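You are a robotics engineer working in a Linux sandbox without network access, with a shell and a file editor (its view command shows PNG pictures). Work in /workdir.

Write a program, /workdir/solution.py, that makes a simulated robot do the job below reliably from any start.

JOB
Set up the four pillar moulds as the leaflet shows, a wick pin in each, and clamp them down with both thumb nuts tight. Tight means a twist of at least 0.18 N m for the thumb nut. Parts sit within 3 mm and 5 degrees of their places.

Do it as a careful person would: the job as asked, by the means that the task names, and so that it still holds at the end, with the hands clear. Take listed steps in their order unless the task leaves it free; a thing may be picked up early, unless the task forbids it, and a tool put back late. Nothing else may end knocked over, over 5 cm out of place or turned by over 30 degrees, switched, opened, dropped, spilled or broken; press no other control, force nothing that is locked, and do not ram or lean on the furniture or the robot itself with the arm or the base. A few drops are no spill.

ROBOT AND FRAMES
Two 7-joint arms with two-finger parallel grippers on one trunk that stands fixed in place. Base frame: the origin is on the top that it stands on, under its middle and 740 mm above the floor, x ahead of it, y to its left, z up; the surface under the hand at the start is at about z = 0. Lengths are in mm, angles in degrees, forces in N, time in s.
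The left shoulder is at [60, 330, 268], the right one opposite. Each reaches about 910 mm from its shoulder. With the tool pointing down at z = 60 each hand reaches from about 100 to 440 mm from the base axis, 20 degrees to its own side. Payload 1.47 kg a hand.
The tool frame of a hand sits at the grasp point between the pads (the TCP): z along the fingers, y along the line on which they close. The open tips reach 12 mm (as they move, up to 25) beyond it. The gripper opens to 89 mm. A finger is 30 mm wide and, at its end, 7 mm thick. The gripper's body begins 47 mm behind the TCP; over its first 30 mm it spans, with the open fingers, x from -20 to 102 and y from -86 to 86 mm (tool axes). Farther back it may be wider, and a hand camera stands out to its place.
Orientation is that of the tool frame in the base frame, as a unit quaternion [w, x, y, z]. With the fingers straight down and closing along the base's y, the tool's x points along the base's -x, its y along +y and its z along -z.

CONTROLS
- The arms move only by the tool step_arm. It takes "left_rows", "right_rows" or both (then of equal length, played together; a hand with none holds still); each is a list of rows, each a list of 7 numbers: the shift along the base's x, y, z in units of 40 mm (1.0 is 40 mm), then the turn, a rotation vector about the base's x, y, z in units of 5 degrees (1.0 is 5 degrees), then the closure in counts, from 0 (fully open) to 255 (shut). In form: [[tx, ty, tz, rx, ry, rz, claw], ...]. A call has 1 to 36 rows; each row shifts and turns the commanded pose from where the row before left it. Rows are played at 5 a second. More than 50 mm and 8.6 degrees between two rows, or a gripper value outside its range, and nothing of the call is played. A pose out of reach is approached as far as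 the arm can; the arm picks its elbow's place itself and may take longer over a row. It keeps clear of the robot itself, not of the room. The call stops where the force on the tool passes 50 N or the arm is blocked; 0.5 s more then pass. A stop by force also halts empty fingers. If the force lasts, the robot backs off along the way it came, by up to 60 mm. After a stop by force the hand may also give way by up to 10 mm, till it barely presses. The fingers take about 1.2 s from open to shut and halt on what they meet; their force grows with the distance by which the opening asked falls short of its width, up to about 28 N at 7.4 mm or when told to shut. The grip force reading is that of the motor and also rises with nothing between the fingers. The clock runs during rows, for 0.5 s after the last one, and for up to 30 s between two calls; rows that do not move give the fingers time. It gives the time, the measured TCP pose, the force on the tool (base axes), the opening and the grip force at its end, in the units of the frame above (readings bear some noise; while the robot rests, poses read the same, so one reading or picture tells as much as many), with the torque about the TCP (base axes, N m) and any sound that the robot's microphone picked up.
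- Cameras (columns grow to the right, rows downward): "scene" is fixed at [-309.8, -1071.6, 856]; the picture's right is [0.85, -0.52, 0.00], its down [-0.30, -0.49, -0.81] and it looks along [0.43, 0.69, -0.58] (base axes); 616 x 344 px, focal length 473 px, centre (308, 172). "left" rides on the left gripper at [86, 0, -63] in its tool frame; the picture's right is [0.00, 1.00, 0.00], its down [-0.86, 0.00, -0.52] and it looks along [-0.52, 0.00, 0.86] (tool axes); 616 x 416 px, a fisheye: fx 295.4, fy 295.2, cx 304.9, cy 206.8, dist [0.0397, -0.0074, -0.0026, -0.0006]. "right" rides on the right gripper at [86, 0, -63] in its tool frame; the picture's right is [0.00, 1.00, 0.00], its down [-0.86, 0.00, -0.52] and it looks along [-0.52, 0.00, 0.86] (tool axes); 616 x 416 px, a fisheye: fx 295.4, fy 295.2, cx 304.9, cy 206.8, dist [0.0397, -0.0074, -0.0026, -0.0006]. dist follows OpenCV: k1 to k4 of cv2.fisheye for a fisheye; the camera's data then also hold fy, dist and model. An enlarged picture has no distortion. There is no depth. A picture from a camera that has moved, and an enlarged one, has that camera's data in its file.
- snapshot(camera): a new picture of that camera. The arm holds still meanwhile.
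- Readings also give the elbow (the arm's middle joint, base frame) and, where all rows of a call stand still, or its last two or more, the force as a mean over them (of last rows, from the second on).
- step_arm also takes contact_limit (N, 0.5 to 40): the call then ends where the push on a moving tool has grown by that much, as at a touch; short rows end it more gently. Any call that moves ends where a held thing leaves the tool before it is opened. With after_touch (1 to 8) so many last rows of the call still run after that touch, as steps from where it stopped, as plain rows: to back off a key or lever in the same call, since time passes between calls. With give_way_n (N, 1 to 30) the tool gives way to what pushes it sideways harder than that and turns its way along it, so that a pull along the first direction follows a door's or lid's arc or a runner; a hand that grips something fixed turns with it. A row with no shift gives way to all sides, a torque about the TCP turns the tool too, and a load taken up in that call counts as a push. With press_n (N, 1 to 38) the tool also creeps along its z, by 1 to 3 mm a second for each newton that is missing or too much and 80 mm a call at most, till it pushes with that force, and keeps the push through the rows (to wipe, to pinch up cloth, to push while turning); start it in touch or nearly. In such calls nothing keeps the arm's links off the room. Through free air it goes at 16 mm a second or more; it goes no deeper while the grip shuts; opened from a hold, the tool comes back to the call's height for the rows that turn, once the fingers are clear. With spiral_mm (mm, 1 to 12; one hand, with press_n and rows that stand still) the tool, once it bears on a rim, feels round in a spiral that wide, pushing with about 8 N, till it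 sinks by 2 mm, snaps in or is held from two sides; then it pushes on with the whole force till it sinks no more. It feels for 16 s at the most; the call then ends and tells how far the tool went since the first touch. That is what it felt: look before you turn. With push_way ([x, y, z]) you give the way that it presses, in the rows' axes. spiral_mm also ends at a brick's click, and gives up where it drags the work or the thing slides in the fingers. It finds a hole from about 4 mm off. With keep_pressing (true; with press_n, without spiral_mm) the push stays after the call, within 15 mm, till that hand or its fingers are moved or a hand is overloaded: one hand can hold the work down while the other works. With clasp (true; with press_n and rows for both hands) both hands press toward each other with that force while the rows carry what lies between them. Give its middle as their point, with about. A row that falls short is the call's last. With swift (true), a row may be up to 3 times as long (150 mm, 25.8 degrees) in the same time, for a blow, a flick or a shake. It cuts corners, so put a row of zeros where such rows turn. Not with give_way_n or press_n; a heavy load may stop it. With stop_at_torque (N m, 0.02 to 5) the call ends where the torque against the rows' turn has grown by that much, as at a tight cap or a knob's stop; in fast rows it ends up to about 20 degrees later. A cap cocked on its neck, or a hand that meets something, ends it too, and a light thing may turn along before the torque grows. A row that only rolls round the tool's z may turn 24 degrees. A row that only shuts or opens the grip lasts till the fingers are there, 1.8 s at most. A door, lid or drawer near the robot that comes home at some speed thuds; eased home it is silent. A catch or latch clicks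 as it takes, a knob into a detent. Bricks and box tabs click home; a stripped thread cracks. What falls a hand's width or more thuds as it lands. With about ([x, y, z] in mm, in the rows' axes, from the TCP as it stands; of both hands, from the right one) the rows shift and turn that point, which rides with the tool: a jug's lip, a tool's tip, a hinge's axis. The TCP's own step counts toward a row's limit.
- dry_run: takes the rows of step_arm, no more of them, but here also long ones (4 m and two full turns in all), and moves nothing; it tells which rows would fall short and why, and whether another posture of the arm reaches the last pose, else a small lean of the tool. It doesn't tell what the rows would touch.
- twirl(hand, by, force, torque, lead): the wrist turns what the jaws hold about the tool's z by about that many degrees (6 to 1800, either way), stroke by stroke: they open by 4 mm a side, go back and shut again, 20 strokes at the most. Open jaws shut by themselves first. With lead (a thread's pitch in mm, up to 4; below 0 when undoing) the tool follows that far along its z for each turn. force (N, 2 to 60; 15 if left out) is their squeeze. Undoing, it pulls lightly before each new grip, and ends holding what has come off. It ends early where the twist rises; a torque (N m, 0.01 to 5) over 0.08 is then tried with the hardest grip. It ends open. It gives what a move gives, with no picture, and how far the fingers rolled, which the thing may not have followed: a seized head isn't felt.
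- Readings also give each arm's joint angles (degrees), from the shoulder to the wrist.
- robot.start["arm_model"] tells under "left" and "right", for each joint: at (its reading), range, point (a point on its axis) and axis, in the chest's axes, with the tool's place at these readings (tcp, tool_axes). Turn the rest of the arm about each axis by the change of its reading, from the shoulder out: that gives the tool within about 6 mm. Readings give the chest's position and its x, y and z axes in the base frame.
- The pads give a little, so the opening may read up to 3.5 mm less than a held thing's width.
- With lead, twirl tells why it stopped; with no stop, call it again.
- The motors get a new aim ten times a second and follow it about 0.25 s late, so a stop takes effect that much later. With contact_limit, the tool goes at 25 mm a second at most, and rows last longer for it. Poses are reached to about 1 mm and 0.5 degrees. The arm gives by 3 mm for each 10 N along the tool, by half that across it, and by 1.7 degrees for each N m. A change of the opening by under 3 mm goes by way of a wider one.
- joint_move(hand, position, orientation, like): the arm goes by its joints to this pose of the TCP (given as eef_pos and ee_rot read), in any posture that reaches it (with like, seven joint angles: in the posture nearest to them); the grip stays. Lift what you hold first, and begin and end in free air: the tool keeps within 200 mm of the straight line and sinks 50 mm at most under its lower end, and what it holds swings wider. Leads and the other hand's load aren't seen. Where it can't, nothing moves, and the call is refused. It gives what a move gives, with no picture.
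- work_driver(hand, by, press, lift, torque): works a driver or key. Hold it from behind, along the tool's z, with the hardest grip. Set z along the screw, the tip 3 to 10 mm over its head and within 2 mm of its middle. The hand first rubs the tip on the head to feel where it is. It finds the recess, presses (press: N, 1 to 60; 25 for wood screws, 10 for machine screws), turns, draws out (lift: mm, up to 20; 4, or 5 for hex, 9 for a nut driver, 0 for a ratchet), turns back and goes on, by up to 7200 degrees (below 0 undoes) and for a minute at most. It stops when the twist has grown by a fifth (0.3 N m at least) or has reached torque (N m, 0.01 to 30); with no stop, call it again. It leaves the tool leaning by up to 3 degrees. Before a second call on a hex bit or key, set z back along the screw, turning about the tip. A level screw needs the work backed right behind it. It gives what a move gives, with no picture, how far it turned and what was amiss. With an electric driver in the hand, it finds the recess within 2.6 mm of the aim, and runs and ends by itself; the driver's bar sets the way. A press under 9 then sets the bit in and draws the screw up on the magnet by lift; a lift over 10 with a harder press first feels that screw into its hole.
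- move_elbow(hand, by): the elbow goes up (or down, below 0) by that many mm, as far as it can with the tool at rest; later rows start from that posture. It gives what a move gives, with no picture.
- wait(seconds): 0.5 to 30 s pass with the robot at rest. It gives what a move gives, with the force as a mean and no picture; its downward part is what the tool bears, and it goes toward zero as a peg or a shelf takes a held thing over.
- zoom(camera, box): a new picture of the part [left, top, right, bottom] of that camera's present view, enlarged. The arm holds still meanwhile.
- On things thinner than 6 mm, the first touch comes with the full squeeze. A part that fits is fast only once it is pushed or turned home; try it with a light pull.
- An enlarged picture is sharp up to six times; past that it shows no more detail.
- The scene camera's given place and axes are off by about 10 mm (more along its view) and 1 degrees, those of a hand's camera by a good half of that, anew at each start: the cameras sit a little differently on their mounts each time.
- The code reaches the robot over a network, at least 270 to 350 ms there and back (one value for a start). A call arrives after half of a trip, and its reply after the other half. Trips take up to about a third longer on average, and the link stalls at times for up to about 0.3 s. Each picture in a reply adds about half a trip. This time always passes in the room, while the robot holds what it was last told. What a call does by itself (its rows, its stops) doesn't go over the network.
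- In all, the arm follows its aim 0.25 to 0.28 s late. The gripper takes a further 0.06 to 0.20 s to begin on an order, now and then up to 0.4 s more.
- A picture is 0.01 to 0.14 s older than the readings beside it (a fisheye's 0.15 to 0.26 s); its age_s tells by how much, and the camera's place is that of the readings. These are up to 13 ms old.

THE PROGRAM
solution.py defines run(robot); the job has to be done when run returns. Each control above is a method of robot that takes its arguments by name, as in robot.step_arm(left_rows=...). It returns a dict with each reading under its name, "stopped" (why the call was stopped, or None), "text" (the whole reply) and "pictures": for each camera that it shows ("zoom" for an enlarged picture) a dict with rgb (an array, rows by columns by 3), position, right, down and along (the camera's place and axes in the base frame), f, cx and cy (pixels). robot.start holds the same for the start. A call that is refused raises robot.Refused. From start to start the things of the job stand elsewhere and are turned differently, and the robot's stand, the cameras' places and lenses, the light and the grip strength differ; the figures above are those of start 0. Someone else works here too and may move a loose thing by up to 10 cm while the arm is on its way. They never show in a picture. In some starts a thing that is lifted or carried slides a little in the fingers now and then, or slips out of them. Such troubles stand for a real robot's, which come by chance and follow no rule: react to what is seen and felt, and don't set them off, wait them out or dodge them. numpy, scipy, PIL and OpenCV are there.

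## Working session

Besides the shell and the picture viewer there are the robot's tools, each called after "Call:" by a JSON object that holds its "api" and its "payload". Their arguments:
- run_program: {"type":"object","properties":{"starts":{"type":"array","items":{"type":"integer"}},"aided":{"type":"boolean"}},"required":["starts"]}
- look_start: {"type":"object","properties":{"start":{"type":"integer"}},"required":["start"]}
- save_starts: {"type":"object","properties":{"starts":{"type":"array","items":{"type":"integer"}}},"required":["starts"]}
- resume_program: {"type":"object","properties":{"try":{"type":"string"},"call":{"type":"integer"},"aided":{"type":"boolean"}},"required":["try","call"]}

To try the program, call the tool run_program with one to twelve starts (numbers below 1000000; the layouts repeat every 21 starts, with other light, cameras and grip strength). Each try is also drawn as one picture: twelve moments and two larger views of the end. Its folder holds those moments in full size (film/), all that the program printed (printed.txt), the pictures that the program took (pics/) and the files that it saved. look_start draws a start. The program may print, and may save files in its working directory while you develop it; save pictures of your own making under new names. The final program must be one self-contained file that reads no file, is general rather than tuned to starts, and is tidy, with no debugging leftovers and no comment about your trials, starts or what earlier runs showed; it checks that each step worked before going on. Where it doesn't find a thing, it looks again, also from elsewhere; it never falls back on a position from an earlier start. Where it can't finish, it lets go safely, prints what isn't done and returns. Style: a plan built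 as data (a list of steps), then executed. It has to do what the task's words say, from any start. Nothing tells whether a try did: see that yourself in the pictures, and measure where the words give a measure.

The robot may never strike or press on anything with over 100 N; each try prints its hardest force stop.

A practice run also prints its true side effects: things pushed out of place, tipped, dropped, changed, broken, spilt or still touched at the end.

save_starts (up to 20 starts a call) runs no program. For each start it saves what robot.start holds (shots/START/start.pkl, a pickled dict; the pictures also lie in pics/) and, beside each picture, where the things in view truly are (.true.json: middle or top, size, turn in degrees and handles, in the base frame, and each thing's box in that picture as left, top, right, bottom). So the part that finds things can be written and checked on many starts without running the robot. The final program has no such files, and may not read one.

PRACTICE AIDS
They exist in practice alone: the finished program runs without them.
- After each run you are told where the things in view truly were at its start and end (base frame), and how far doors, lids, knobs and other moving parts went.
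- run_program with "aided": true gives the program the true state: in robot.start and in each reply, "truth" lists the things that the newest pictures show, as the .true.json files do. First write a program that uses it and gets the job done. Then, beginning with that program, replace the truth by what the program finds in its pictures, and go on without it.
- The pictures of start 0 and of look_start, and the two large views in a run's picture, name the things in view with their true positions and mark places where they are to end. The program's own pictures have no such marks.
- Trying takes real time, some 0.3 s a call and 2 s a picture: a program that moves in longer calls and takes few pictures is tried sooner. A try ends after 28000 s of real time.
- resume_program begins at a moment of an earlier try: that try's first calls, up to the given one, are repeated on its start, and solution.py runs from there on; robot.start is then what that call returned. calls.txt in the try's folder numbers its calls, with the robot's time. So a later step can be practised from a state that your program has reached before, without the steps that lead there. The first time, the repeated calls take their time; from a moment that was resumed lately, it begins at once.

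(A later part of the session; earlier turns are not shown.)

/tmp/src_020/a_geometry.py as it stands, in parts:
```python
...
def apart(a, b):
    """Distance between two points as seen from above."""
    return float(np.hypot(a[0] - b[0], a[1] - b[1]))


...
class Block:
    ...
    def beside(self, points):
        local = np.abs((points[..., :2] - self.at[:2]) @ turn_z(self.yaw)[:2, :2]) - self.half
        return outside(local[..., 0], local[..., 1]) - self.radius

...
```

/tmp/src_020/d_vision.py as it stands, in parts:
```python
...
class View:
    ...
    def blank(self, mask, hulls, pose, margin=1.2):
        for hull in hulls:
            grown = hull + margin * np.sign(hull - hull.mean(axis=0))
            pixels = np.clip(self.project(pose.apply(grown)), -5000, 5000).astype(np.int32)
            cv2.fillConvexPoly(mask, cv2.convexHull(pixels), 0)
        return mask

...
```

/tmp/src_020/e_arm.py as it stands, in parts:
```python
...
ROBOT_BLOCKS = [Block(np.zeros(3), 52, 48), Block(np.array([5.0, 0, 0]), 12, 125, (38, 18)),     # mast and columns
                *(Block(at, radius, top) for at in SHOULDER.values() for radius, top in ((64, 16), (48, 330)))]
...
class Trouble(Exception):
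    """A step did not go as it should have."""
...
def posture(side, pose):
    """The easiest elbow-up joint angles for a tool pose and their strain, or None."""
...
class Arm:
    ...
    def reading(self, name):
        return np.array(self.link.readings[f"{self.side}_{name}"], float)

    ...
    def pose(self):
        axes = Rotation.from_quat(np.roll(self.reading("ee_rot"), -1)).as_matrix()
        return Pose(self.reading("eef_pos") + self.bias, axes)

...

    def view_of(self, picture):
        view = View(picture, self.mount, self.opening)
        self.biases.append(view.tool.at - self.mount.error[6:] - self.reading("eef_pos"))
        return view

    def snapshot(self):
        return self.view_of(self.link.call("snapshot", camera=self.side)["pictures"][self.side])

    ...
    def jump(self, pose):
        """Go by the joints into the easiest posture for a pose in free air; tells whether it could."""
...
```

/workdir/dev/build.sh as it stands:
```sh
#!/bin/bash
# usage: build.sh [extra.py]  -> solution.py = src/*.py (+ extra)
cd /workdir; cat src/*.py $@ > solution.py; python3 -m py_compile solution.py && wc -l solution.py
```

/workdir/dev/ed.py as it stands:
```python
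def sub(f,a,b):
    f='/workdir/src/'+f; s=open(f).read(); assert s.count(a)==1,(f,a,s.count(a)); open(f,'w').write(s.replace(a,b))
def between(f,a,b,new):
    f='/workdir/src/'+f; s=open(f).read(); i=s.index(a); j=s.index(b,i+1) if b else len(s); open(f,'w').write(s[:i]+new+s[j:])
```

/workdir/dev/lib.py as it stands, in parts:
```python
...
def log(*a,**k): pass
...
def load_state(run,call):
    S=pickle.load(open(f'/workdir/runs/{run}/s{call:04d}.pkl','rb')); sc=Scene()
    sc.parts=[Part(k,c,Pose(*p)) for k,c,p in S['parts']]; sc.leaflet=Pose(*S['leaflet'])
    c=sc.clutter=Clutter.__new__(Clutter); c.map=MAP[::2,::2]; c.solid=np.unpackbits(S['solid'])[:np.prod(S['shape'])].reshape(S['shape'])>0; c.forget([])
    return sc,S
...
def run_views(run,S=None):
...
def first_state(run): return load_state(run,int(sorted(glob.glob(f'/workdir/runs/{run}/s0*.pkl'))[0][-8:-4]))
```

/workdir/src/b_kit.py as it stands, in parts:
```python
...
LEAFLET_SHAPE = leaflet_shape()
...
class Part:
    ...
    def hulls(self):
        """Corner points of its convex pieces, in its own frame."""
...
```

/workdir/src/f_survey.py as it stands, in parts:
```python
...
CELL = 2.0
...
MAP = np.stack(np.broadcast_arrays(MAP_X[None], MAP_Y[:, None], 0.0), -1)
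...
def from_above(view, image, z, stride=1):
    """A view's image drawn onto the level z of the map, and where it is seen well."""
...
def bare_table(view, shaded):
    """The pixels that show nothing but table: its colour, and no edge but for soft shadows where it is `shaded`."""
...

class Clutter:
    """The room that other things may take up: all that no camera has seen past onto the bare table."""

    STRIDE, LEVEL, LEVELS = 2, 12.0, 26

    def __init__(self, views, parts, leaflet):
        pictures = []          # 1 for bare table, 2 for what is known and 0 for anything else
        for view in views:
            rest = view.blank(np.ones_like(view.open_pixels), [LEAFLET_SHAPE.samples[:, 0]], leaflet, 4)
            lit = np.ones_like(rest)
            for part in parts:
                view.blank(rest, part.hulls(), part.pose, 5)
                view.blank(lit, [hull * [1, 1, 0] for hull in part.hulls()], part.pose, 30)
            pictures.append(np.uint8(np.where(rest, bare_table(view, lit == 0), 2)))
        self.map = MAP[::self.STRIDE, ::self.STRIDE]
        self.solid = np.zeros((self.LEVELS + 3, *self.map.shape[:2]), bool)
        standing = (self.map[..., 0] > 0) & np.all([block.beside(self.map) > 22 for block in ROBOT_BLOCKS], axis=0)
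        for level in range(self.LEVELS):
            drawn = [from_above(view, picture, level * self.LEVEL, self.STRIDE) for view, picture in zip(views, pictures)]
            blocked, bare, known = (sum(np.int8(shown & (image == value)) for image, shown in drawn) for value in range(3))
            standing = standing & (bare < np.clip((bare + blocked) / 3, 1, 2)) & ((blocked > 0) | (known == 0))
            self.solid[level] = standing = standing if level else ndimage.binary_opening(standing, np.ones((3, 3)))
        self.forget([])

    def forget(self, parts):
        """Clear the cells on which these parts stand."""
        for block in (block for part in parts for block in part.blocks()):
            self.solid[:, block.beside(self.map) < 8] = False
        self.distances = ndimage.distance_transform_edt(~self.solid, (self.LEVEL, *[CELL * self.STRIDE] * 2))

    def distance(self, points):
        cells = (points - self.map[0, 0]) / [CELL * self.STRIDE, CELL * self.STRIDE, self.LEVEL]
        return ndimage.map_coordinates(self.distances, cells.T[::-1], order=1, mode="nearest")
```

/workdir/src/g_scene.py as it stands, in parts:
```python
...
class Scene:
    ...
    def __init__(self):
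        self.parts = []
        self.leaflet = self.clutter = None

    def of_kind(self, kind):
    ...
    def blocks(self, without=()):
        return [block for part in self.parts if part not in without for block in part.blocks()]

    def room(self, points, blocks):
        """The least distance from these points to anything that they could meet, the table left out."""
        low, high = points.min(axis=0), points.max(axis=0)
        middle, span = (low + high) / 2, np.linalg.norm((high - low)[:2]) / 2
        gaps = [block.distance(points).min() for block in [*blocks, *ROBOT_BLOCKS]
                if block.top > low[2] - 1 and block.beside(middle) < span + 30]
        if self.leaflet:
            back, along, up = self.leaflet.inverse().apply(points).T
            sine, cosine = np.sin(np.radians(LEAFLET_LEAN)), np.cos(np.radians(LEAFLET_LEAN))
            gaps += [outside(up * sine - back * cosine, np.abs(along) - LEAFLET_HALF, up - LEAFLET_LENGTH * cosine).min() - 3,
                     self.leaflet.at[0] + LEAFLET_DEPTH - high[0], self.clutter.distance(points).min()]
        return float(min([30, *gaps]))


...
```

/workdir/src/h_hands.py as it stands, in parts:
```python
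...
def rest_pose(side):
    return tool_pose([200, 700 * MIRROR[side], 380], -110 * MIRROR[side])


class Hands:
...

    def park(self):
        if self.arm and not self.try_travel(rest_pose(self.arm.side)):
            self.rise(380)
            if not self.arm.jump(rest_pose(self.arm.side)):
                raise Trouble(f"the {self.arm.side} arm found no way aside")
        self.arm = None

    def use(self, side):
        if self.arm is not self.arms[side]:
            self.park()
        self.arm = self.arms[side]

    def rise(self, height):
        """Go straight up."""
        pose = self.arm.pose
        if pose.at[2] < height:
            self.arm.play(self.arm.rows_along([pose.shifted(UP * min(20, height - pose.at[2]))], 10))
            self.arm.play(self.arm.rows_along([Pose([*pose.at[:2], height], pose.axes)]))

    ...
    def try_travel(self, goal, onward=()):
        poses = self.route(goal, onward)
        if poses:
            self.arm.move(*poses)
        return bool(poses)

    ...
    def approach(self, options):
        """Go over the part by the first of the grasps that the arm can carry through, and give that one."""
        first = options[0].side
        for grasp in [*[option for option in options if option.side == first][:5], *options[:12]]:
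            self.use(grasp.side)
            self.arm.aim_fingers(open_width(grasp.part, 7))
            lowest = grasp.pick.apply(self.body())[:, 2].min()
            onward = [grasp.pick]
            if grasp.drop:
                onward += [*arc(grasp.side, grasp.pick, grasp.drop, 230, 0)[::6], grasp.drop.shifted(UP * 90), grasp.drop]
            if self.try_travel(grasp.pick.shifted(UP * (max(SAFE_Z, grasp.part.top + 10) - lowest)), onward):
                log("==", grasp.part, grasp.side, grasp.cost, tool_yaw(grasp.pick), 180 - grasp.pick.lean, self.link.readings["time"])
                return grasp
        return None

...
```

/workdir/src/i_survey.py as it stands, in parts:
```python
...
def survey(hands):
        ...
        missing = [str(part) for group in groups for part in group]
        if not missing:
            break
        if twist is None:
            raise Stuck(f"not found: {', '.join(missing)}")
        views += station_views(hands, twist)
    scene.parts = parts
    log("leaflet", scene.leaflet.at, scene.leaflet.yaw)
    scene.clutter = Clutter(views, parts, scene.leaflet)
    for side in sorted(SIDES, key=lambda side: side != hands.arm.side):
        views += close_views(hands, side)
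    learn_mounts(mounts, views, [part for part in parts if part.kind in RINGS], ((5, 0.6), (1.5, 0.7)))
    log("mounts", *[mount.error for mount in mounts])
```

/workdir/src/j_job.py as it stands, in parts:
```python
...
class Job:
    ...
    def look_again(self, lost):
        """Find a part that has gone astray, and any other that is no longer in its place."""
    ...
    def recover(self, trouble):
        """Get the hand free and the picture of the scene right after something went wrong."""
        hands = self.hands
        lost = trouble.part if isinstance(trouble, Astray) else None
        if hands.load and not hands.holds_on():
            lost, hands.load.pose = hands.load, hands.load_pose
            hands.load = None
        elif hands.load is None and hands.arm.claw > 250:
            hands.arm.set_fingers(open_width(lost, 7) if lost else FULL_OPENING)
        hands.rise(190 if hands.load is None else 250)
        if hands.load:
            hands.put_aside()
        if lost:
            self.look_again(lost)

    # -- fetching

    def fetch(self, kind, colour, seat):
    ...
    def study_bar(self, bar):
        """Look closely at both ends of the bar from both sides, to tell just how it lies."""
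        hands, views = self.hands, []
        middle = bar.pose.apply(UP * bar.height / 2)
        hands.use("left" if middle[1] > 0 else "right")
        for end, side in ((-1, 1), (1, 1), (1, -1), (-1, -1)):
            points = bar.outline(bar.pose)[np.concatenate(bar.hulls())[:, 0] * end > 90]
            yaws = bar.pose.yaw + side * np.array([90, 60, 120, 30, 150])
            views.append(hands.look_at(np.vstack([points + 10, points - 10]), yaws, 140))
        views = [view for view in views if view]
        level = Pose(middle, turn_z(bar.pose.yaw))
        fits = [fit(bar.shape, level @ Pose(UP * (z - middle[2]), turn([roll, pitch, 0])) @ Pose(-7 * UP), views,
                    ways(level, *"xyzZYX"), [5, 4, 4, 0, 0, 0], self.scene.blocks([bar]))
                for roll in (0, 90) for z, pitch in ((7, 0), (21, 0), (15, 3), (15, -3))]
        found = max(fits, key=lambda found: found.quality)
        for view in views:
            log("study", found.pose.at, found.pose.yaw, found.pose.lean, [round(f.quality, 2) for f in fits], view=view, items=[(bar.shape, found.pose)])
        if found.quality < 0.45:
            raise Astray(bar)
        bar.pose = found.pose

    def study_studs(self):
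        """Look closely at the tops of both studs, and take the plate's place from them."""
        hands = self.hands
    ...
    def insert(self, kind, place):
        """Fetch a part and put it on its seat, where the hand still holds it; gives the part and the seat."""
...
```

```bash
cd /workdir; cat > /tmp/e1.py <<'EOF'
import sys; sys.path.insert(0,'dev')
from ed import *
between('f_survey.py','class Clutter:',None,'''class Clutter:
    """The room that other things may take up: all that no camera has seen past onto the bare table."""

    STRIDE, LEVEL, LEVELS = 2, 12.0, 26

    def __init__(self):
        self.map = MAP[::self.STRIDE, ::self.STRIDE]
        self.ground = (self.map[..., 0] > 0) & np.all([block.beside(self.map) > 22 for block in ROBOT_BLOCKS], axis=0)
        self.counts = np.zeros((self.LEVELS, 3, *self.ground.shape), np.int16)
        self.solid = self.distances = None

    def carve(self, views, parts, leaflet):
        """Count how often each cell is seen against something unknown, the bare table and something known."""
        for view in views:
            rest = view.blank(np.ones_like(view.open_pixels), [LEAFLET_SHAPE.samples[:, 0]], leaflet, 4)
            lit = np.ones_like(rest)
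            for part in parts:
                view.blank(rest, part.hulls(), part.pose, 5)
                view.blank(lit, [hull * [1, 1, 0] for hull in part.hulls()], part.pose, 30)
            picture = np.uint8(np.where(rest, bare_table(view, lit == 0), 2))
            for level, counts in enumerate(self.counts):
                image, shown = from_above(view, picture, level * self.LEVEL, self.STRIDE)
                counts += shown & (image == np.arange(3)[:, None, None])
        self.forget([])

    def forget(self, parts):
        """Clear the cells on which these parts stand."""
        for block in (block for part in parts for block in part.blocks()):
            self.ground &= block.beside(self.map) > 8
        blocked, bare, known = self.counts.transpose(1, 0, 2, 3)
        solid = (bare < np.clip((bare + blocked) / 3, 1, 2)) & ((blocked > 0) | (known == 0))
        solid[0] = ndimage.binary_opening(solid[0] & self.ground, np.ones((3, 3)))
        self.solid = np.pad(np.logical_and.accumulate(solid), ((0, 3), (0, 0), (0, 0)))
        self.distances = ndimage.distance_transform_edt(~self.solid, (self.LEVEL, *[CELL * self.STRIDE] * 2))

    def distance(self, points):
        cells = (points - self.map[0, 0]) / [CELL * self.STRIDE, CELL * self.STRIDE, self.LEVEL]
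        return ndimage.map_coordinates(self.distances, cells.T[::-1], order=1, mode="nearest")


''')
sub('g_scene.py','''        self.leaflet = self.clutter = None
''','''        self.leaflet = None
        self.clutter = Clutter()

    def carve(self, views):
        """Learn from these views what room is free."""
        self.clutter.carve(views, self.parts, self.leaflet)
''')
sub('g_scene.py','''        if self.leaflet:
            back,''','''        if self.parts:
            back,''')
sub('i_survey.py','    scene.clutter = Clutter(views, parts, scene.leaflet)\n','    scene.carve(views)\n')
sub('j_job.py','''        hands, views = self.hands, []
        middle = bar.pose''','''        hands, views, wide = self.hands, [], []
        middle = bar.pose''')
sub('j_job.py','''yaws, 140))
''','''yaws, 140))
            wide.append(hands.arm.snapshot())
''')
sub('j_job.py','''        bar.pose = found.pose

''','''        bar.pose = found.pose
        self.scene.carve(wide)

''')
sub('e_arm.py','''    def view_of(self, picture):''','''    def is_wound_up(self, by):
        """Whether the elbow has drifted so many degrees farther round than it need be."""
        joints, best = np.abs(self.reading("joint angles")), posture(self.side, self.pose)
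        return best is None or joints[0] > 160 or joints[2] > abs(best[0][2]) + by

    def view_of(self, picture):''')
between('h_hands.py','    def park(self):','    def rise(self','''    def park(self):
        """Take the working arm out of the way, and leave it in an easy posture."""
        arm = self.arm
        if arm and (not self.try_travel(rest_pose(arm.side)) or arm.is_wound_up(15)):
            self.rise(380)
            if not arm.jump(rest_pose(arm.side)) and apart(arm.pose.at, rest_pose(arm.side).at) > 20:
                raise Trouble(f"the {arm.side} arm found no way aside")
        self.arm = None

    def use(self, side):
        if self.arm is not self.arms[side] or self.arm.is_wound_up(55):
            log("park", self.arm and (self.arm.side, self.arm.reading("joint angles")), quiet=self.arm is not self.arms[side])
            self.park()
        self.arm = self.arms[side]

''')
sub('h_hands.py','self.link.readings["time"])\n                return grasp','self.link.readings["time"], self.arm.reading("joint angles").round())\n                return grasp')
sub('j_job.py','''        if lost:
            self.look_again(lost)
''','''        if lost:
            self.look_again(lost)
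        else:
            hands.park()
''')
EOF
python3 /tmp/e1.py
python3 - <<'EOF'
s=open('/workdir/dev/lib.py').read()
s=s.replace("c=sc.clutter=Clutter.__new__(Clutter); c.map=MAP[::2,::2]; c.solid=np.unpackbits(S['solid'])[:np.prod(S['shape'])].reshape(S['shape'])>0; c.forget([])",
"c=sc.clutter; c.counts[:,1]=2*(np.unpackbits(S['solid'])[:np.prod(S['shape'])].reshape(S['shape'])[:26]==0); c.forget([])")
open('/workdir/dev/lib.py','w').write(s)
EOF
cat > /tmp/t1.py <<'EOF'
exec(open('/workdir/dev/lib.py').read())
sc,S=first_state('021_start2'); old=sc.clutter.solid.copy()
V,M=run_views('021_start2',S)
sc.clutter=Clutter(); t=time.time(); sc.carve(V); print(time.time()-t, old.sum(), sc.clutter.solid.sum(), (old^sc.clutter.solid).sum())
t=time.time(); sc.clutter.forget([]); print(time.time()-t)
EOF
python3 /tmp/t1.py; grep -h "^short" runs/02[01]*/log.txt | cut -c1-260
```

```text
4.439675569534302 246009 246352 5085
0.20847225189208984
short [344.71 327.2  182.4 ] [328.92 360.61 141.9 ] [ 29.8 -39.1 -27.4 155.1 -19.4  62.2 -52.5]  [-0.0, -0.0, 268.1] chest axes: [[1.0, 0.0, 0.0], [0.0, 1.0, 0.0], [0.0, 0.0, 1.0]] heard: thud stopped in row 21 (left hand): the held thing left the tool; the co
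short [449.94  82.66 307.46] [235.95 252.14 141.82] [175.5 -49.  -91.2  77.  -49.7  97.6  87.9] ); short by 22.0 mm and 1.0 degrees) right joints allow a turn about the tool's z of: [90.0, -260.0] chest position: [-0.0, -0.0, 268.1] chest axes: [[1.0, 0.0, 0.0
short [401.12 151.69 101.99] [398.34 152.02  93.02] [ 79.4  41.5 -25.7  82.9  -0.2  68.5 -59.3]  [123.3, -108.4, 458.6] right joints allow a turn about the tool's z of: [260.0, -130.0] chest position: [0.0, 0.1, 268.0] chest axes: [[1.0, 0.0, 0.0002], [0.0, 1.
short [405.3  147.33 112.91] [401.13 147.28 104.58] [ 82.9  32.6 -37.8 100.4  36.6  54.  -89.3]  [114.9, -144.6, 492.6] right joints allow a turn about the tool's z of: [280.0, -100.0] chest position: [0.0, 0.1, 268.0] chest axes: [[1.0, 0.0, 0.0002], [0.0, 1.
short [400.56 150.36 112.22] [396.19 149.13 103.79] [ 94.4  37.6 -48.   98.8  32.3  54.9 -82.6] t_elbow: [79.8, -123.8, 479.6] right joints allow a turn about the tool's z of: [270.0, -110.0] chest position: [0.0, 0.1, 268.0] chest axes: [[1.0, 0.0, 0.0002], [
short [177.99 224.37 213.  ] [ 94.93 124.06 130.69] [-119.3   75.2  166.7  166.2  -12.8   88.4   84.2]  [-60.8, -377.2, 535.4] left joints allow a turn about the tool's z of: [100.0, -70.0] chest position: [0.2, 0.0, 267.9] chest axes: [[1.0, 0.0, 0.0], [0.0, 
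short [201.78  32.36  92.11] [195.52  34.2   52.69] [ -13.1   96.8   97.8  116.7  -54.7  115.  -104.4] 001, 1.0]] hardest press of base, trunk or arm so far: 39 N stops so far: 5 stopped in row 3 (left hand): the arm was blocked (forearm on something outside);
short [267.01 134.02 239.77] [270.11 150.78 239.46] [175.4 -39.7 -90.  104.1 -40.7  79.2 164.6] er); short by 3.0 mm and 3.0 degrees) right joints allow a turn about the tool's z of: [10.0, -340.0] chest position: [-0.1, 0.0, 267.9] chest axes: [[1.0, 0.0, 0.0
```

```bash
cd /workdir; dev/build.sh dev/dbg.py; rm -rf /tmp/src_022; cp -r src /tmp/src_022; python3 -m pyflakes solution.py 2>&1 | head
```

```text
2040 solution.py
python3.13: No module named pyflakes
```

Call:
{"api": "run_program", "payload": {"starts": [44,37,38,39,40,41,43,46,47,48,50,54]}}

```text
start 44: the program ran to its end; ended at 1861 s after 940 calls; force stops 2, the hardest at 51 N; side effects: none; picture: runs/022_start44/film.png
truly, at the start (base frame, mm): mould base plate middle [252.0, 67.0, 70.0], turned -90.0 degrees; red mould foot middle [98.0, 460.0, 10.0], turned -56.0 degrees; wick pin middle [262.0, -205.0, 50.0], turned -74.0 degrees; widest mould tube middle [471.0, 347.0, 45.0], turned -61.0 degrees; red centring cap middle [132.0, 114.0, 7.0], turned 63.0 degrees; yellow mould foot middle [179.0, 356.0, 10.0], turned 6.0 degrees; wick pin middle [341.0, -198.0, 50.0], turned -112.0 degrees; wide mould tube middle [298.0, 311.0, 45.0], turned -158.0 degrees; yellow centring cap middle [131.0, -64.0, 7.0], turned 112.0 degrees; green mould foot middle [22.0, 225.0, 10.0], turned -32.0 degrees; wick pin middle [389.0, -131.0, 50.0], turned -102.0 degrees; slim mould tube middle [369.0, 401.0, 45.0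], turned -58.0 degrees; green centring cap middle [218.0, -279.0, 7.0], turned -107.0 degrees; blue mould foot middle [438.0, 273.0, 10.0], turned 96.0 degrees; wick pin middle [341.0, -259.0, 50.0], turned -58.0 degrees; slimmest mould tube middle [161.0, 261.0, 45.0], turned 104.0 degrees
truly, at the end (base frame, mm): mould base plate middle [252.0, 67.0, 70.0], turned -90.0 degrees; red mould foot middle [252.0, 167.0, 20.0], turned 150.0 degrees; widest mould tube middle [252.0, 168.0, 65.0], turned 176.0 degrees; red centring cap middle [253.0, 168.0, 109.0], turned 93.0 degrees; yellow mould foot middle [251.0, 93.0, 20.0], turned -92.0 degrees; wide mould tube middle [251.0, 94.0, 65.0], turned 152.0 degrees; yellow centring cap middle [251.0, 94.0, 109.0], turned 133.0 degrees; green mould foot middle [252.0, 25.0, 20.0], turned 179.0 degrees; wick pin middle [252.0, -36.0, 65.0], turned -73.0 degrees; slim mould tube middle [252.0, 25.0, 65.0], turned -138.0 degrees; green centring cap middle [251.0, 26.0, 109.0], turned -47.0 degrees; blue mould foot middle [252.0, -37.0, 20.0], turned -65.0 degrees; slimmest mould tube middle [252.0, -36.0, 65.0], turned -156.0 degrees; blue centring cap middle [252.0, -36.0, 109.0], turned 104.0 degrees; clamp bar middle [235.0, -216.0, 8.0], turned 140.0 degrees; thumb nut middle [208.0, 445.0, 9.0], turned 173.0 degrees
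set in the tube of the red mould: the red tube would not go in
set in the tube of the red mould: the left arm did not get through (stopped in row 21 (left hand): the force on the tool passed its limit at 51 N (the readings are from after the stop); the commanded pose is now the measured one)
set in the tube of the red mould: the left arm did not get through (stopped in row 7 (left hand): the force on the tool passed its limit at 50 N (the readings are from after the stop); the commanded pose is now the measured one)
set in the bar: the bar is not where it was
set in the bar: the bar is not where it was
set in the bar: the bar is not where it was
set in the bar: the bar is not where it was
set in the bar: the bar is not where it was
set in the bar: the bar is not where it was
Stopped: could not set in the bar. Not done: set in the bar.

start 37: the program ran to its end; ended at 1520 s after 655 calls; force stops 0; side effects: none; picture: runs/022_start37/film.png
truly, at the start (base frame, mm): mould base plate middle [376.0, 129.0, 70.0], turned -90.0 degrees; red mould foot middle [380.0, 362.0, 10.0], turned 7.0 degrees; wick pin middle [456.0, -137.0, 50.0], turned -82.0 degrees; widest mould tube middle [645.0, 366.0, 45.0], turned -49.0 degrees; red centring cap middle [280.0, -134.0, 7.0], turned -62.0 degrees; yellow mould foot middle [282.0, 515.0, 10.0], turned -12.0 degrees; wick pin middle [441.0, -228.0, 50.0], turned -83.0 degrees; wide mould tube middle [185.0, 363.0, 45.0], turned -59.0 degrees; yellow centring cap middle [659.0, -188.0, 7.0], turned -166.0 degrees; green mould foot middle [139.0, 51.0, 10.0], turned -38.0 degrees; wick pin middle [497.0, -100.0, 50.0], turned -98.0 degrees; slim mould tube middle [295.0, 407.0, 45.0], turned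 -15.0 degrees; green centring cap middle [277.0, -15.0, 7.0], turned -76.0 degrees; blue mould foot middle [247.0, 173.0, 10.0], turned -90.0 degrees; wick pin middle [514.0, -210.0, 50.0], turned -67.0 degrees; slimmest mould tube middle [252.0, 288.0, 45.0], turned -34.0 degrees
truly, at the end (base frame, mm): mould base plate middle [375.0, 129.0, 70.0], turned -91.0 degrees; red mould foot middle [376.0, 230.0, 20.0], turned -13.0 degrees; widest mould tube middle [376.0, 230.0, 65.0], turned -90.0 degrees; red centring cap middle [375.0, 230.0, 109.0], turned -53.0 degrees; green mould foot middle [375.0, 88.0, 20.0], turned 3.0 degrees; slim mould tube middle [375.0, 88.0, 65.0], turned -66.0 degrees; blue mould foot middle [374.0, 25.0, 20.0], turned -50.0 degrees; slimmest mould tube middle [374.0, 24.0, 65.0], turned -105.0 degrees; clamp bar middle [375.0, 129.0, 123.0], turned 89.0 degrees; thumb nut middle [377.0, 279.0, 139.0], turned -72.0 degrees; thumb nut middle [374.0, -21.0, 138.0], turned 62.0 degrees; grooved post middle [149.0, -544.0, 84.0], turned -90.0 degrees; yellow glass pane middle [309.0, -549.0, 69.0], turned 0.0 degrees; candle block middle [269.0, 685.0, 13.0], turned -90.0 degrees; post holder middle [149.0, -625.0, 12.0], turned -90.0 degrees; brass candle socket middle [349.0, 713.0, 15.0], turned -90.0 degrees
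set in the tube of the red mould: the red tube is not where it was
The moulds are set up and clamped.

start 38: the program crashed; ended at 647 s after 347 calls; force stops 0; side effects: none; picture: runs/022_start38/film.png
truly, at the start (base frame, mm): mould base plate middle [374.0, 147.0, 70.0], turned -92.0 degrees; red mould foot middle [365.0, 496.0, 10.0], turned -116.0 degrees; wick pin middle [404.0, -152.0, 50.0], turned -62.0 degrees; widest mould tube middle [477.0, 391.0, 45.0], turned 115.0 degrees; red centring cap middle [310.0, -143.0, 7.0], turned -21.0 degrees; yellow mould foot middle [177.0, 157.0, 10.0], turned -142.0 degrees; wick pin middle [431.0, -227.0, 50.0], turned -78.0 degrees; wide mould tube middle [519.0, 467.0, 45.0], turned 68.0 degrees; yellow centring cap middle [170.0, -66.0, 7.0], turned 147.0 degrees; green mould foot middle [598.0, 399.0, 10.0], turned -34.0 degrees; wick pin middle [444.0, -98.0, 50.0], turned -60.0 degrees; slim mould tube middle [375.0, 374.0, 45.0], turned 84.0 degrees; green centring cap middle [288.0, -323.0, 7.0], turned -140.0 degrees; blue mould foot middle [198.0, 290.0, 10.0], turned 77.0 degrees; wick pin middle [552.0, -197.0, 50.0], turned -64.0 degrees; slimmest mould tube middle [387.0, -90.0, 45.0], turned 97.0 degrees
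truly, at the end (base frame, mm): mould base plate middle [374.0, 147.0, 70.0], turned -92.0 degrees; red mould foot middle [378.0, 248.0, 20.0], turned -147.0 degrees; wick pin middle [372.0, 105.0, 65.0], turned -38.0 degrees; widest mould tube middle [477.0, 391.0, 45.0], turned 115.0 degrees; red centring cap middle [310.0, -143.0, 7.0], turned -21.0 degrees; yellow mould foot middle [376.0, 174.0, 20.0], turned -139.0 degrees; wick pin middle [378.0, 248.0, 65.0], turned -30.0 degrees; wide mould tube middle [519.0, 467.0, 45.0], turned 68.0 degrees; yellow centring cap middle [170.0, -66.0, 7.0], turned 147.0 degrees; green mould foot middle [373.0, 105.0, 20.0], turned -87.0 degrees; wick pin middle [375.0, 173.0, 65.0], turned -32.0 degrees; slim mould tube middle [375.0, 374.0, 45.0], turned 84.0 degrees; green centring cap middle [288.0, -323.0, 7.0], turned -140.0 degrees; blue mould foot middle [371.0, 44.0, 20.0], turned 149.0 degrees; wick pin middle [492.0, -215.0, 7.0], turned 113.0 degrees; slimmest mould tube middle [387.0, -90.0, 45.0], turned 97.0 degrees
set in the foot of the yellow mould: the yellow foot is not where it was
set in the pin of the blue mould: the pin would not go in
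set in the pin of the blue mould: the pin is not where it was
set in the pin of the blue mould: the fingers cannot get at the pin
set in the pin of the blue mould: the fingers cannot get at the pin
Traceback (most recent call last):
  File "solution.py", line 2005, in run
    work(job, plan)
    ~~~~^^^^^^^^^^^
  File "solution.py", line 1985, in work
    job.recover(trouble)
    ~~~~~~~~~~~^^^^^^^^^
  File "solution.py", line 1698, in recover
    elif hands.load is None and hands.arm.claw > 250:
                                ^^^^^^^^^^^^^^
AttributeError: 'NoneType' object has no attribute 'claw'

start 39: the program ran to its end; ended at 1480 s after 668 calls; force stops 0; side effects: none; picture: runs/022_start39/film.png
truly, at the start (base frame, mm): mould base plate middle [387.0, 89.0, 70.0], turned -87.0 degrees; red mould foot middle [270.0, 241.0, 10.0], turned -93.0 degrees; wick pin middle [370.0, -148.0, 50.0], turned -118.0 degrees; widest mould tube middle [402.0, 334.0, 45.0], turned 49.0 degrees; red centring cap middle [250.0, -121.0, 7.0], turned 115.0 degrees; yellow mould foot middle [162.0, 266.0, 10.0], turned -58.0 degrees; wick pin middle [422.0, -236.0, 50.0], turned -77.0 degrees; wide mould tube middle [533.0, 462.0, 45.0], turned -135.0 degrees; yellow centring cap middle [286.0, 26.0, 7.0], turned -105.0 degrees; green mould foot middle [277.0, 158.0, 10.0], turned 54.0 degrees; wick pin middle [455.0, -165.0, 50.0], turned -78.0 degrees; slim mould tube middle [498.0, 389.0, 45.0], turned 12.0 degrees; green centring cap middle [642.0, -217.0, 7.0], turned -164.0 degrees; blue mould foot middle [255.0, 515.0, 10.0], turned 6.0 degrees; wick pin middle [483.0, -89.0, 50.0], turned -70.0 degrees; slimmest mould tube middle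 [95.0, 125.0, 45.0], turned -15.0 degrees
truly, at the end (base frame, mm): mould base plate middle [386.0, 89.0, 70.0], turned -87.0 degrees; red mould foot middle [381.0, 190.0, 20.0], turned -133.0 degrees; widest mould tube middle [381.0, 189.0, 65.0], turned 20.0 degrees; red centring cap middle [382.0, 189.0, 110.0], turned 128.0 degrees; yellow mould foot middle [385.0, 115.0, 20.0], turned -115.0 degrees; wide mould tube middle [386.0, 114.0, 65.0], turned -173.0 degrees; yellow centring cap middle [386.0, 113.0, 109.0], turned -142.0 degrees; green mould foot middle [389.0, 48.0, 20.0], turned 45.0 degrees; slim mould tube middle [388.0, 48.0, 65.0], turned -46.0 degrees; green centring cap middle [388.0, 49.0, 109.0], turned -111.0 degrees; blue mould foot middle [391.0, -15.0, 20.0], turned -82.0 degrees; slimmest mould tube middle [390.0, -15.0, 65.0], turned -42.0 degrees; blue centring cap middle [391.0, -15.0, 109.0], turned -10.0 degrees; clamp bar middle [386.0, 90.0, 123.0], turned -87.0 degrees; thumb nut middle [393.0, -61.0, 138.0], turned -59.0 degrees; thumb nut middle [379.0, 239.0, 139.0], turned 41.0 degrees
set in the foot of the blue mould: the blue foot is not where it was
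set in the foot of the blue mould: the left arm did not get through (stopped in row 21 (left hand): the held thing left the tool; the commanded pose is now the measured one)
The moulds are set up and clamped.

start 40: the program ran to its end; ended at 1558 s after 702 calls; force stops 0; side effects: none; picture: runs/022_start40/film.png
truly, at the start (base frame, mm): mould base plate middle [332.0, 47.0, 70.0], turned -102.0 degrees; red mould foot middle [384.0, 313.0, 10.0], turned 178.0 degrees; wick pin middle [413.0, -225.0, 50.0], turned -88.0 degrees; widest mould tube middle [594.0, 312.0, 45.0], turned 86.0 degrees; red centring cap middle [334.0, -302.0, 7.0], turned -43.0 degrees; yellow mould foot middle [488.0, 380.0, 10.0], turned -162.0 degrees; wick pin middle [345.0, -219.0, 50.0], turned -104.0 degrees; wide mould tube middle [255.0, 346.0, 45.0], turned 73.0 degrees; yellow centring cap middle [528.0, -340.0, 7.0], turned -20.0 degrees; green mould foot middle [164.0, 132.0, 10.0], turned -122.0 degrees; wick pin middle [495.0, -244.0, 50.0], turned -98.0 degrees; slim mould tube middle [480.0, 285.0, 45.0], turned -64.0 degrees; green centring cap middle [238.0, -261.0, 7.0], turned -99.0 degrees; blue mould foot middle [135.0, 246.0, 10.0], turned -19.0 degrees; wick pin middle [438.0, -346.0, 50.0], turned -90.0 degrees; slimmest mould tube middle [453.0, 218.0, 45.0], turned 35.0 degrees
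truly, at the end (base frame, mm): mould base plate middle [330.0, 48.0, 70.0], turned -101.0 degrees; red mould foot middle [350.0, 145.0, 20.0], turned 166.0 degrees; widest mould tube middle [350.0, 145.0, 65.0], turned 65.0 degrees; red centring cap middle [350.0, 145.0, 109.0], turned -14.0 degrees; yellow mould foot middle [335.0, 73.0, 20.0], turned -144.0 degrees; wide mould tube middle [335.0, 72.0, 65.0], turned 32.0 degrees; yellow centring cap middle [335.0, 72.0, 109.0], turned 49.0 degrees; green mould foot middle [323.0, 6.0, 20.0], turned -113.0 degrees; slim mould tube middle [323.0, 7.0, 65.0], turned -105.0 degrees; green centring cap middle [322.0, 6.0, 109.0], turned -69.0 degrees; blue mould foot middle [311.0, -55.0, 20.0], turned 91.0 degrees; slimmest mould tube middle [311.0, -55.0, 65.0], turned 4.0 degrees; blue centring cap middle [311.0, -56.0, 109.0], turned 12.0 degrees; clamp bar middle [331.0, 47.0, 123.0], turned -101.0 degrees; thumb nut middle [359.0, 195.0, 139.0], turned -74.0 degrees; thumb nut middle [301.0, -100.0, 138.0], turned 69.0 degrees
The moulds are set up and clamped.

start 41: the program ran to its end; ended at 1685 s after 760 calls; force stops 0; side effects: none; picture: runs/022_start41/film.png
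truly, at the start (base frame, mm): mould base plate middle [379.0, -83.0, 70.0], turned -93.0 degrees; red mould foot middle [133.0, 217.0, 10.0], turned 57.0 degrees; wick pin middle [430.0, -304.0, 50.0], turned -68.0 degrees; widest mould tube middle [468.0, 156.0, 45.0], turned -112.0 degrees; red centring cap middle [239.0, -423.0, 7.0], turned 52.0 degrees; yellow mould foot middle [379.0, 232.0, 10.0], turned -67.0 degrees; wick pin middle [366.0, -418.0, 50.0], turned -72.0 degrees; wide mould tube middle [577.0, 174.0, 45.0], turned 18.0 degrees; yellow centring cap middle [401.0, -520.0, 7.0], turned 136.0 degrees; green mould foot middle [142.0, 123.0, 10.0], turned -8.0 degrees; wick pin middle [494.0, -319.0, 50.0], turned -59.0 degrees; slim mould tube middle [575.0, 272.0, 45.0], turned 46.0 degrees; green centring cap middle [180.0, -142.0, 7.0], turned -137.0 degrees; blue mould foot middle [226.0, 286.0, 10.0], turned 133.0 degrees; wick pin middle [453.0, -404.0, 50.0], turned -64.0 degrees; slimmest mould tube middle [309.0, 124.0, 45.0], turned -99.0 degrees
truly, at the end (base frame, mm): mould base plate middle [378.0, -83.0, 70.0], turned -93.0 degrees; red mould foot middle [385.0, 16.0, 20.0], turned 62.0 degrees; widest mould tube middle [384.0, 16.0, 65.0], turned -117.0 degrees; red centring cap middle [384.0, 16.0, 109.0], turned 129.0 degrees; yellow mould foot middle [381.0, -57.0, 20.0], turned -85.0 degrees; wide mould tube middle [381.0, -57.0, 65.0], turned -14.0 degrees; yellow centring cap middle [382.0, -57.0, 109.0], turned -156.0 degrees; green mould foot middle [376.0, -126.0, 20.0], turned 1.0 degrees; slim mould tube middle [376.0, -125.0, 65.0], turned 2.0 degrees; green centring cap middle [375.0, -125.0, 109.0], turned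 -169.0 degrees; blue mould foot middle [373.0, -187.0, 20.0], turned -118.0 degrees; slimmest mould tube middle [374.0, -187.0, 65.0], turned -114.0 degrees; blue centring cap middle [374.0, -187.0, 109.0], turned 91.0 degrees; clamp bar middle [379.0, -83.0, 123.0], turned -94.0 degrees; thumb nut middle [370.0, -233.0, 138.0], turned 122.0 degrees; thumb nut middle [387.0, 67.0, 138.0], turned 162.0 degrees
set in the foot of the red mould: the red foot is not on its seat
set in the foot of the yellow mould: the yellow foot is not on its seat
The moulds are set up and clamped.

start 43: the program crashed; ended at 595 s after 281 calls; force stops 0; side effects: none; picture: runs/022_start43/film.png
truly, at the start (base frame, mm): mould base plate middle [394.0, 106.0, 70.0], turned -96.0 degrees; red mould foot middle [454.0, 351.0, 10.0], turned 176.0 degrees; wick pin middle [389.0, -92.0, 50.0], turned -90.0 degrees; widest mould tube middle [526.0, 352.0, 45.0], turned -85.0 degrees; red centring cap middle [292.0, -189.0, 7.0], turned -53.0 degrees; yellow mould foot middle [213.0, 351.0, 10.0], turned -87.0 degrees; wick pin middle [424.0, -184.0, 50.0], turned -59.0 degrees; wide mould tube middle [426.0, 457.0, 45.0], turned -36.0 degrees; yellow centring cap middle [276.0, 113.0, 7.0], turned -71.0 degrees; green mould foot middle [366.0, 348.0, 10.0], turned -36.0 degrees; wick pin middle [503.0, -122.0, 50.0], turned -119.0 degrees; green centring cap middle [262.0, 16.0, 7.0], turned -146.0 degrees; blue mould foot middle [351.0, 453.0, 10.0], turned -27.0 degrees; wick pin middle [511.0, -178.0, 50.0], turned -61.0 degrees; slimmest mould tube middle [236.0, 184.0, 45.0], turned 78.0 degrees; blue centring cap middle [448.0, -246.0, 7.0],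 turned -35.0 degrees
truly, at the end (base frame, mm): mould base plate middle [394.0, 106.0, 70.0], turned -96.0 degrees; red mould foot middle [405.0, 206.0, 20.0], turned -100.0 degrees; wick pin middle [397.0, 131.0, 65.0], turned -66.0 degrees; widest mould tube middle [526.0, 352.0, 45.0], turned -85.0 degrees; red centring cap middle [292.0, -189.0, 7.0], turned -53.0 degrees; yellow mould foot middle [397.0, 131.0, 20.0], turned 177.0 degrees; wick pin middle [405.0, 205.0, 65.0], turned -16.0 degrees; wide mould tube middle [426.0, 457.0, 45.0], turned -36.0 degrees; yellow centring cap middle [276.0, 113.0, 7.0], turned -71.0 degrees; green mould foot middle [390.0, 65.0, 21.0], turned -79.0 degrees; wick pin middle [560.0, -176.0, 7.0], turned -135.0 degrees; slim mould tube middle [70.0, 227.0, 45.0], turned 177.0 degrees; green centring cap middle [262.0, 16.0, 7.0], turned -146.0 degrees; blue mould foot middle [383.0, 3.0, 20.0], turned -113.0 degrees; wick pin middle [390.0, 64.0, 66.0], turned -27.0 degrees; slimmest mould tube middle [236.0, 184.0, 45.0], turned 78.0 degrees
set in the pin of the yellow mould: the left arm did not get through (stopped in row 7 (left hand): the held thing left the tool; the commanded pose is now the measured one)
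set in the pin of the blue mould: the fingers cannot get at the pin
set in the pin of the blue mould: the fingers cannot get at the pin
Traceback (most recent call last):
  File "solution.py", line 2005, in run
    work(job, plan)
    ~~~~^^^^^^^^^^^
  File "solution.py", line 1985, in work
    job.recover(trouble)
    ~~~~~~~~~~~^^^^^^^^^
  File "solution.py", line 1698, in recover
    elif hands.load is None and hands.arm.claw > 250:
                                ^^^^^^^^^^^^^^
AttributeError: 'NoneType' object has no attribute 'claw'

start 46: the program ran to its end; ended at 1232 s after 655 calls; force stops 0; side effects: none; picture: runs/022_start46/film.png
truly, at the start (base frame, mm): mould base plate middle [319.0, 65.0, 70.0], turned -90.0 degrees; red mould foot middle [333.0, 333.0, 10.0], turned -95.0 degrees; wick pin middle [367.0, -161.0, 50.0], turned -96.0 degrees; widest mould tube middle [163.0, 448.0, 45.0], turned -32.0 degrees; red centring cap middle [404.0, -343.0, 7.0], turned 35.0 degrees; yellow mould foot middle [229.0, 308.0, 10.0], turned 151.0 degrees; wick pin middle [284.0, -216.0, 50.0], turned -55.0 degrees; wide mould tube middle [321.0, 431.0, 45.0], turned 136.0 degrees; yellow centring cap middle [320.0, -352.0, 7.0], turned 178.0 degrees; wick pin middle [463.0, -115.0, 50.0], turned -83.0 degrees; slim mould tube middle [207.0, 27.0, 45.0], turned 73.0 degrees; green centring cap middle [427.0, -229.0, 7.0], turned 40.0 degrees; blue mould foot middle [408.0, 357.0, 10.0], turned -24.0 degrees; wick pin middle [333.0, -284.0, 50.0], turned -62.0 degrees; slimmest mould tube middle [264.0, -263.0, 45.0], turned 173.0 degrees; blue centring cap middle [142.0, -221.0, 7.0], turned -33.0 degrees
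truly, at the end (base frame, mm): mould base plate middle [319.0, 65.0, 70.0], turned -90.0 degrees; red mould foot middle [320.0, 165.0, 20.0], turned -105.0 degrees; wick pin middle [320.0, 164.0, 65.0], turned -77.0 degrees; widest mould tube middle [320.0, 164.0, 65.0], turned -111.0 degrees; red centring cap middle [320.0, 164.0, 109.0], turned 105.0 degrees; yellow mould foot middle [319.0, 90.0, 20.0], turned 102.0 degrees; wick pin middle [320.0, 23.0, 65.0], turned -35.0 degrees; wide mould tube middle [319.0, 91.0, 65.0], turned 65.0 degrees; yellow centring cap middle [320.0, 91.0, 109.0], turned -122.0 degrees; green mould foot middle [320.0, 23.0, 20.0], turned 150.0 degrees; wick pin middle [319.0, -39.0, 65.0], turned -92.0 degrees; slim mould tube middle [320.0, 23.0, 65.0], turned 92.0 degrees; green centring cap middle [320.0, 23.0, 109.0], turned 69.0 degrees; blue mould foot middle [319.0, -40.0, 20.0], turned -83.0 degrees; wick pin middle [319.0, 90.0, 65.0], turned -43.0 degrees; slimmest mould tube middle [318.0, -40.0, 65.0], turned -176.0 degrees
set in the bar: the fingers cannot get at the bar
set in the bar: the fingers cannot get at the bar
set in the bar: the fingers cannot get at the bar
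set in the bar: the fingers cannot get at the bar
set in the bar: the fingers cannot get at the bar
set in the bar: the fingers cannot get at the bar
Stopped: could not set in the bar. Not done: set in the bar.

start 47: the program ran to its end; ended at 1411 s after 650 calls; force stops 0; side effects: none; picture: runs/022_start47/film.png
truly, at the start (base frame, mm): mould base plate middle [341.0, 174.0, 70.0], turned -89.0 degrees; red mould foot middle [306.0, 388.0, 10.0], turned -82.0 degrees; wick pin middle [380.0, -49.0, 50.0], turned -83.0 degrees; widest mould tube middle [216.0, 356.0, 45.0], turned -129.0 degrees; red centring cap middle [63.0, -91.0, 7.0], turned 160.0 degrees; yellow mould foot middle [133.0, 437.0, 10.0], turned 167.0 degrees; wick pin middle [357.0, -184.0, 50.0], turned -112.0 degrees; wide mould tube middle [389.0, 433.0, 45.0], turned -121.0 degrees; yellow centring cap middle [522.0, -193.0, 7.0], turned -77.0 degrees; green mould foot middle [182.0, 232.0, 10.0], turned -76.0 degrees; wick pin middle [425.0, -91.0, 50.0], turned -58.0 degrees; slim mould tube middle [469.0, 461.0, 45.0], turned -127.0 degrees; green centring cap middle [167.0, 65.0, 7.0], turned -68.0 degrees; blue mould foot middle [309.0, 479.0, 10.0], turned -160.0 degrees; wick pin middle [413.0, -144.0, 50.0], turned -67.0 degrees; slimmest mould tube middle [228.0, 147.0, 45.0], turned 106.0 degrees
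truly, at the end (base frame, mm): mould base plate middle [340.0, 174.0, 70.0], turned -89.0 degrees; red mould foot middle [338.0, 275.0, 21.0], turned -103.0 degrees; widest mould tube middle [338.0, 275.0, 66.0], turned 173.0 degrees; red centring cap middle [339.0, 275.0, 109.0], turned -107.0 degrees; yellow mould foot middle [340.0, 200.0, 20.0], turned 38.0 degrees; wide mould tube middle [340.0, 200.0, 65.0], turned -160.0 degrees; yellow centring cap middle [341.0, 201.0, 109.0], turned -27.0 degrees; green mould foot middle [341.0, 132.0, 20.0], turned -115.0 degrees; slim mould tube middle [342.0, 132.0, 65.0], turned 174.0 degrees; green centring cap middle [342.0, 132.0, 109.0], turned -88.0 degrees; blue mould foot middle [342.0, 70.0, 20.0], turned 111.0 degrees; slimmest mould tube middle [342.0, 69.0, 65.0], turned 117.0 degrees; blue centring cap middle [342.0, 68.0, 109.0], turned -162.0 degrees; clamp bar middle [341.0, 174.0, 123.0], turned -89.0 degrees; thumb nut middle [343.0, 24.0, 138.0], turned -131.0 degrees; thumb nut middle [337.0, 324.0, 139.0], turned -150.0 degrees
The moulds are set up and clamped.

start 48: the program ran to its end; ended at 1459 s after 1537 calls; force stops 0; side effects: mould bar is still touched; picture: runs/022_start48/film.png
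truly, at the start (base frame, mm): mould base plate middle [389.0, 192.0, 70.0], turned -95.0 degrees; red mould foot middle [247.0, 152.0, 10.0], turned 6.0 degrees; wick pin middle [388.0, -112.0, 50.0], turned -64.0 degrees; widest mould tube middle [537.0, 394.0, 45.0], turned -65.0 degrees; red centring cap middle [420.0, -259.0, 7.0], turned -60.0 degrees; yellow mould foot middle [326.0, 544.0, 10.0], turned -114.0 degrees; wick pin middle [335.0, -41.0, 50.0], turned -126.0 degrees; wide mould tube middle [661.0, 446.0, 45.0], turned -28.0 degrees; yellow centring cap middle [119.0, 4.0, 7.0], turned -163.0 degrees; green mould foot middle [499.0, 500.0, 10.0], turned 172.0 degrees; wick pin middle [455.0, -136.0, 50.0], turned -122.0 degrees; slim mould tube middle [415.0, 421.0, 45.0], turned 58.0 degrees; green centring cap middle [247.0, -242.0, 7.0], turned 144.0 degrees; blue mould foot middle [248.0, 330.0, 10.0], turned 85.0 degrees; wick pin middle [495.0, -189.0, 50.0], turned -98.0 degrees; slimmest mould tube middle [325.0, 457.0, 45.0], turned -112.0 degrees
truly, at the end (base frame, mm): mould base plate middle [389.0, 192.0, 70.0], turned -95.0 degrees; red mould foot middle [398.0, 292.0, 20.0], turned 1.0 degrees; wick pin middle [398.0, 293.0, 65.0], turned -20.0 degrees; widest mould tube middle [398.0, 292.0, 65.0], turned -70.0 degrees; red centring cap middle [397.0, 293.0, 109.0], turned 140.0 degrees; yellow mould foot middle [391.0, 218.0, 20.0], turned -90.0 degrees; wick pin middle [379.0, 89.0, 66.0], turned -132.0 degrees; wide mould tube middle [391.0, 218.0, 65.0], turned -64.0 degrees; yellow centring cap middle [391.0, 218.0, 109.0], turned -58.0 degrees; green mould foot middle [384.0, 150.0, 20.0], turned 117.0 degrees;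 wick pin middle [384.0, 150.0, 65.0], turned -106.0 degrees; slim mould tube middle [384.0, 150.0, 65.0], turned 13.0 degrees; green centring cap middle [384.0, 150.0, 109.0], turned 178.0 degrees; blue mould foot middle [379.0, 89.0, 20.0], turned 99.0 degrees; wick pin middle [390.0, 218.0, 65.0], turned -63.0 degrees; slimmest mould tube middle [378.0, 89.0, 65.0], turned -179.0 degrees
set in the pin of the yellow mould: the left arm did not get through (None)
set in the cap of the red mould: the left arm did not get through (stopped in row 8 (left hand): the held thing left the tool; the commanded pose is now the measured one)
set in the cap of the red mould: the left arm did not get through (None)
set in the bar: the bar has slid too far in the fingers
set in the bar: the right arm did not get through (None)
set in the bar: there is no place to put the bar down
set in the bar: there is no place to put the bar down
set in the bar: there is no place to put the bar down
set in the bar: there is no place to put the bar down
Stopped: could not set in the bar. Not done: set in the bar.

start 50: the program ran to its end; ended at 1648 s after 754 calls; force stops 0; side effects: none; picture: runs/022_start50/film.png
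truly, at the start (base frame, mm): mould base plate middle [247.0, 138.0, 70.0], turned 180.0 degrees; red mould foot middle [412.0, -98.0, 10.0], turned -78.0 degrees; wick pin middle [372.0, -265.0, 50.0], turned -101.0 degrees; widest mould tube middle [445.0, 238.0, 45.0], turned -72.0 degrees; red centring cap middle [408.0, -391.0, 7.0], turned -106.0 degrees; yellow mould foot middle [324.0, 336.0, 10.0], turned -82.0 degrees; wick pin middle [430.0, -271.0, 50.0], turned -107.0 degrees; wide mould tube middle [438.0, 412.0, 45.0], turned 80.0 degrees; yellow centring cap middle [316.0, -104.0, 7.0], turned 93.0 degrees; green mould foot middle [513.0, 377.0, 10.0], turned 60.0 degrees; wick pin middle [506.0, -128.0, 50.0], turned -60.0 degrees; slim mould tube middle [300.0, 241.0, 45.0], turned -5.0 degrees; green centring cap middle [227.0, -248.0, 7.0], turned -30.0 degrees; blue mould foot middle [364.0, 230.0, 10.0], turned 16.0 degrees; wick pin middle [432.0, -225.0, 50.0], turned -109.0 degrees; slimmest mould tube middle [183.0, 246.0, 45.0], turned -3.0 degrees
truly, at the end (base frame, mm): mould base plate middle [247.0, 140.0, 70.0], turned 179.0 degrees; red mould foot middle [348.0, 138.0, 20.0], turned -68.0 degrees; widest mould tube middle [348.0, 138.0, 65.0], turned -92.0 degrees; red centring cap middle [349.0, 138.0, 109.0], turned -47.0 degrees; yellow mould foot middle [273.0, 139.0, 20.0], turned -120.0 degrees; wide mould tube middle [273.0, 139.0, 65.0], turned -84.0 degrees; yellow centring cap middle [273.0, 139.0, 109.0], turned 117.0 degrees; green mould foot middle [206.0, 141.0, 20.0], turned -40.0 degrees; slim mould tube middle [206.0, 142.0, 65.0], turned -36.0 degrees; green centring cap middle [206.0, 141.0, 109.0],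 turned -12.0 degrees; blue mould foot middle [143.0, 141.0, 20.0], turned -33.0 degrees; slimmest mould tube middle [142.0, 141.0, 65.0], turned 6.0 degrees; clamp bar middle [248.0, 139.0, 123.0], turned 179.0 degrees; thumb nut middle [97.0, 142.0, 138.0], turned -84.0 degrees; thumb nut middle [397.0, 139.0, 139.0], turned -124.0 degrees; grooved post middle [149.0, -644.0, 84.0], turned -90.0 degrees
set in the tube of the yellow mould: the yellow tube would not go in
set in the cap of the yellow mould: the yellow cap is not where it was
The moulds are set up and clamped.

start 54: the program ran to its end; ended at 1537 s after 672 calls; force stops 0; side effects: none; picture: runs/022_start54/film.png
truly, at the start (base frame, mm): mould base plate middle [399.0, 123.0, 70.0], turned -92.0 degrees; red mould foot middle [631.0, 345.0, 10.0], turned 93.0 degrees; wick pin middle [402.0, -78.0, 50.0], turned -88.0 degrees; widest mould tube middle [602.0, 468.0, 45.0], turned 164.0 degrees; red centring cap middle [192.0, -179.0, 7.0], turned 59.0 degrees; yellow mould foot middle [160.0, 423.0, 10.0], turned -171.0 degrees; wick pin middle [471.0, -99.0, 50.0], turned -115.0 degrees; wide mould tube middle [390.0, 462.0, 45.0], turned -161.0 degrees; yellow centring cap middle [234.0, -272.0, 7.0], turned 7.0 degrees; green mould foot middle [307.0, 347.0, 10.0], turned 111.0 degrees; wick pin middle [474.0, -182.0, 50.0], turned -82.0 degrees; slim mould tube middle [310.0, 443.0, 45.0], turned -81.0 degrees; green centring cap middle [564.0, -210.0, 7.0], turned 108.0 degrees; blue mould foot middle [85.0, 167.0, 10.0], turned -16.0 degrees; wick pin middle [442.0, -259.0, 50.0], turned -67.0 degrees; slimmest mould tube middle [256.0, 23.0, 45.0],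 turned -11.0 degrees
truly, at the end (base frame, mm): mould base plate middle [397.0, 124.0, 70.0], turned -92.0 degrees; red mould foot middle [401.0, 224.0, 20.0], turned -8.0 degrees; widest mould tube middle [401.0, 225.0, 65.0], turned 142.0 degrees; red centring cap middle [402.0, 225.0, 109.0], turned 116.0 degrees; yellow mould foot middle [399.0, 149.0, 20.0], turned 67.0 degrees; wide mould tube middle [399.0, 149.0, 65.0], turned 137.0 degrees; yellow centring cap middle [399.0, 148.0, 109.0], turned 56.0 degrees; green mould foot middle [396.0, 82.0, 20.0], turned 60.0 degrees; slim mould tube middle [395.0, 81.0, 65.0], turned -153.0 degrees; green centring cap middle [396.0, 82.0, 109.0], turned 146.0 degrees; blue mould foot middle [395.0, 20.0, 20.0], turned 143.0 degrees; slimmest mould tube middle [395.0, 20.0, 65.0], turned -3.0 degrees; blue centring cap middle [396.0, 20.0, 109.0], turned 179.0 degrees; clamp bar middle [398.0, 123.0, 123.0], turned -92.0 degrees; thumb nut middle [402.0, 273.0, 139.0], turned -62.0 degrees; thumb nut middle [393.0, -26.0, 138.0], turned 30.0 degrees
The moulds are set up and clamped.
```

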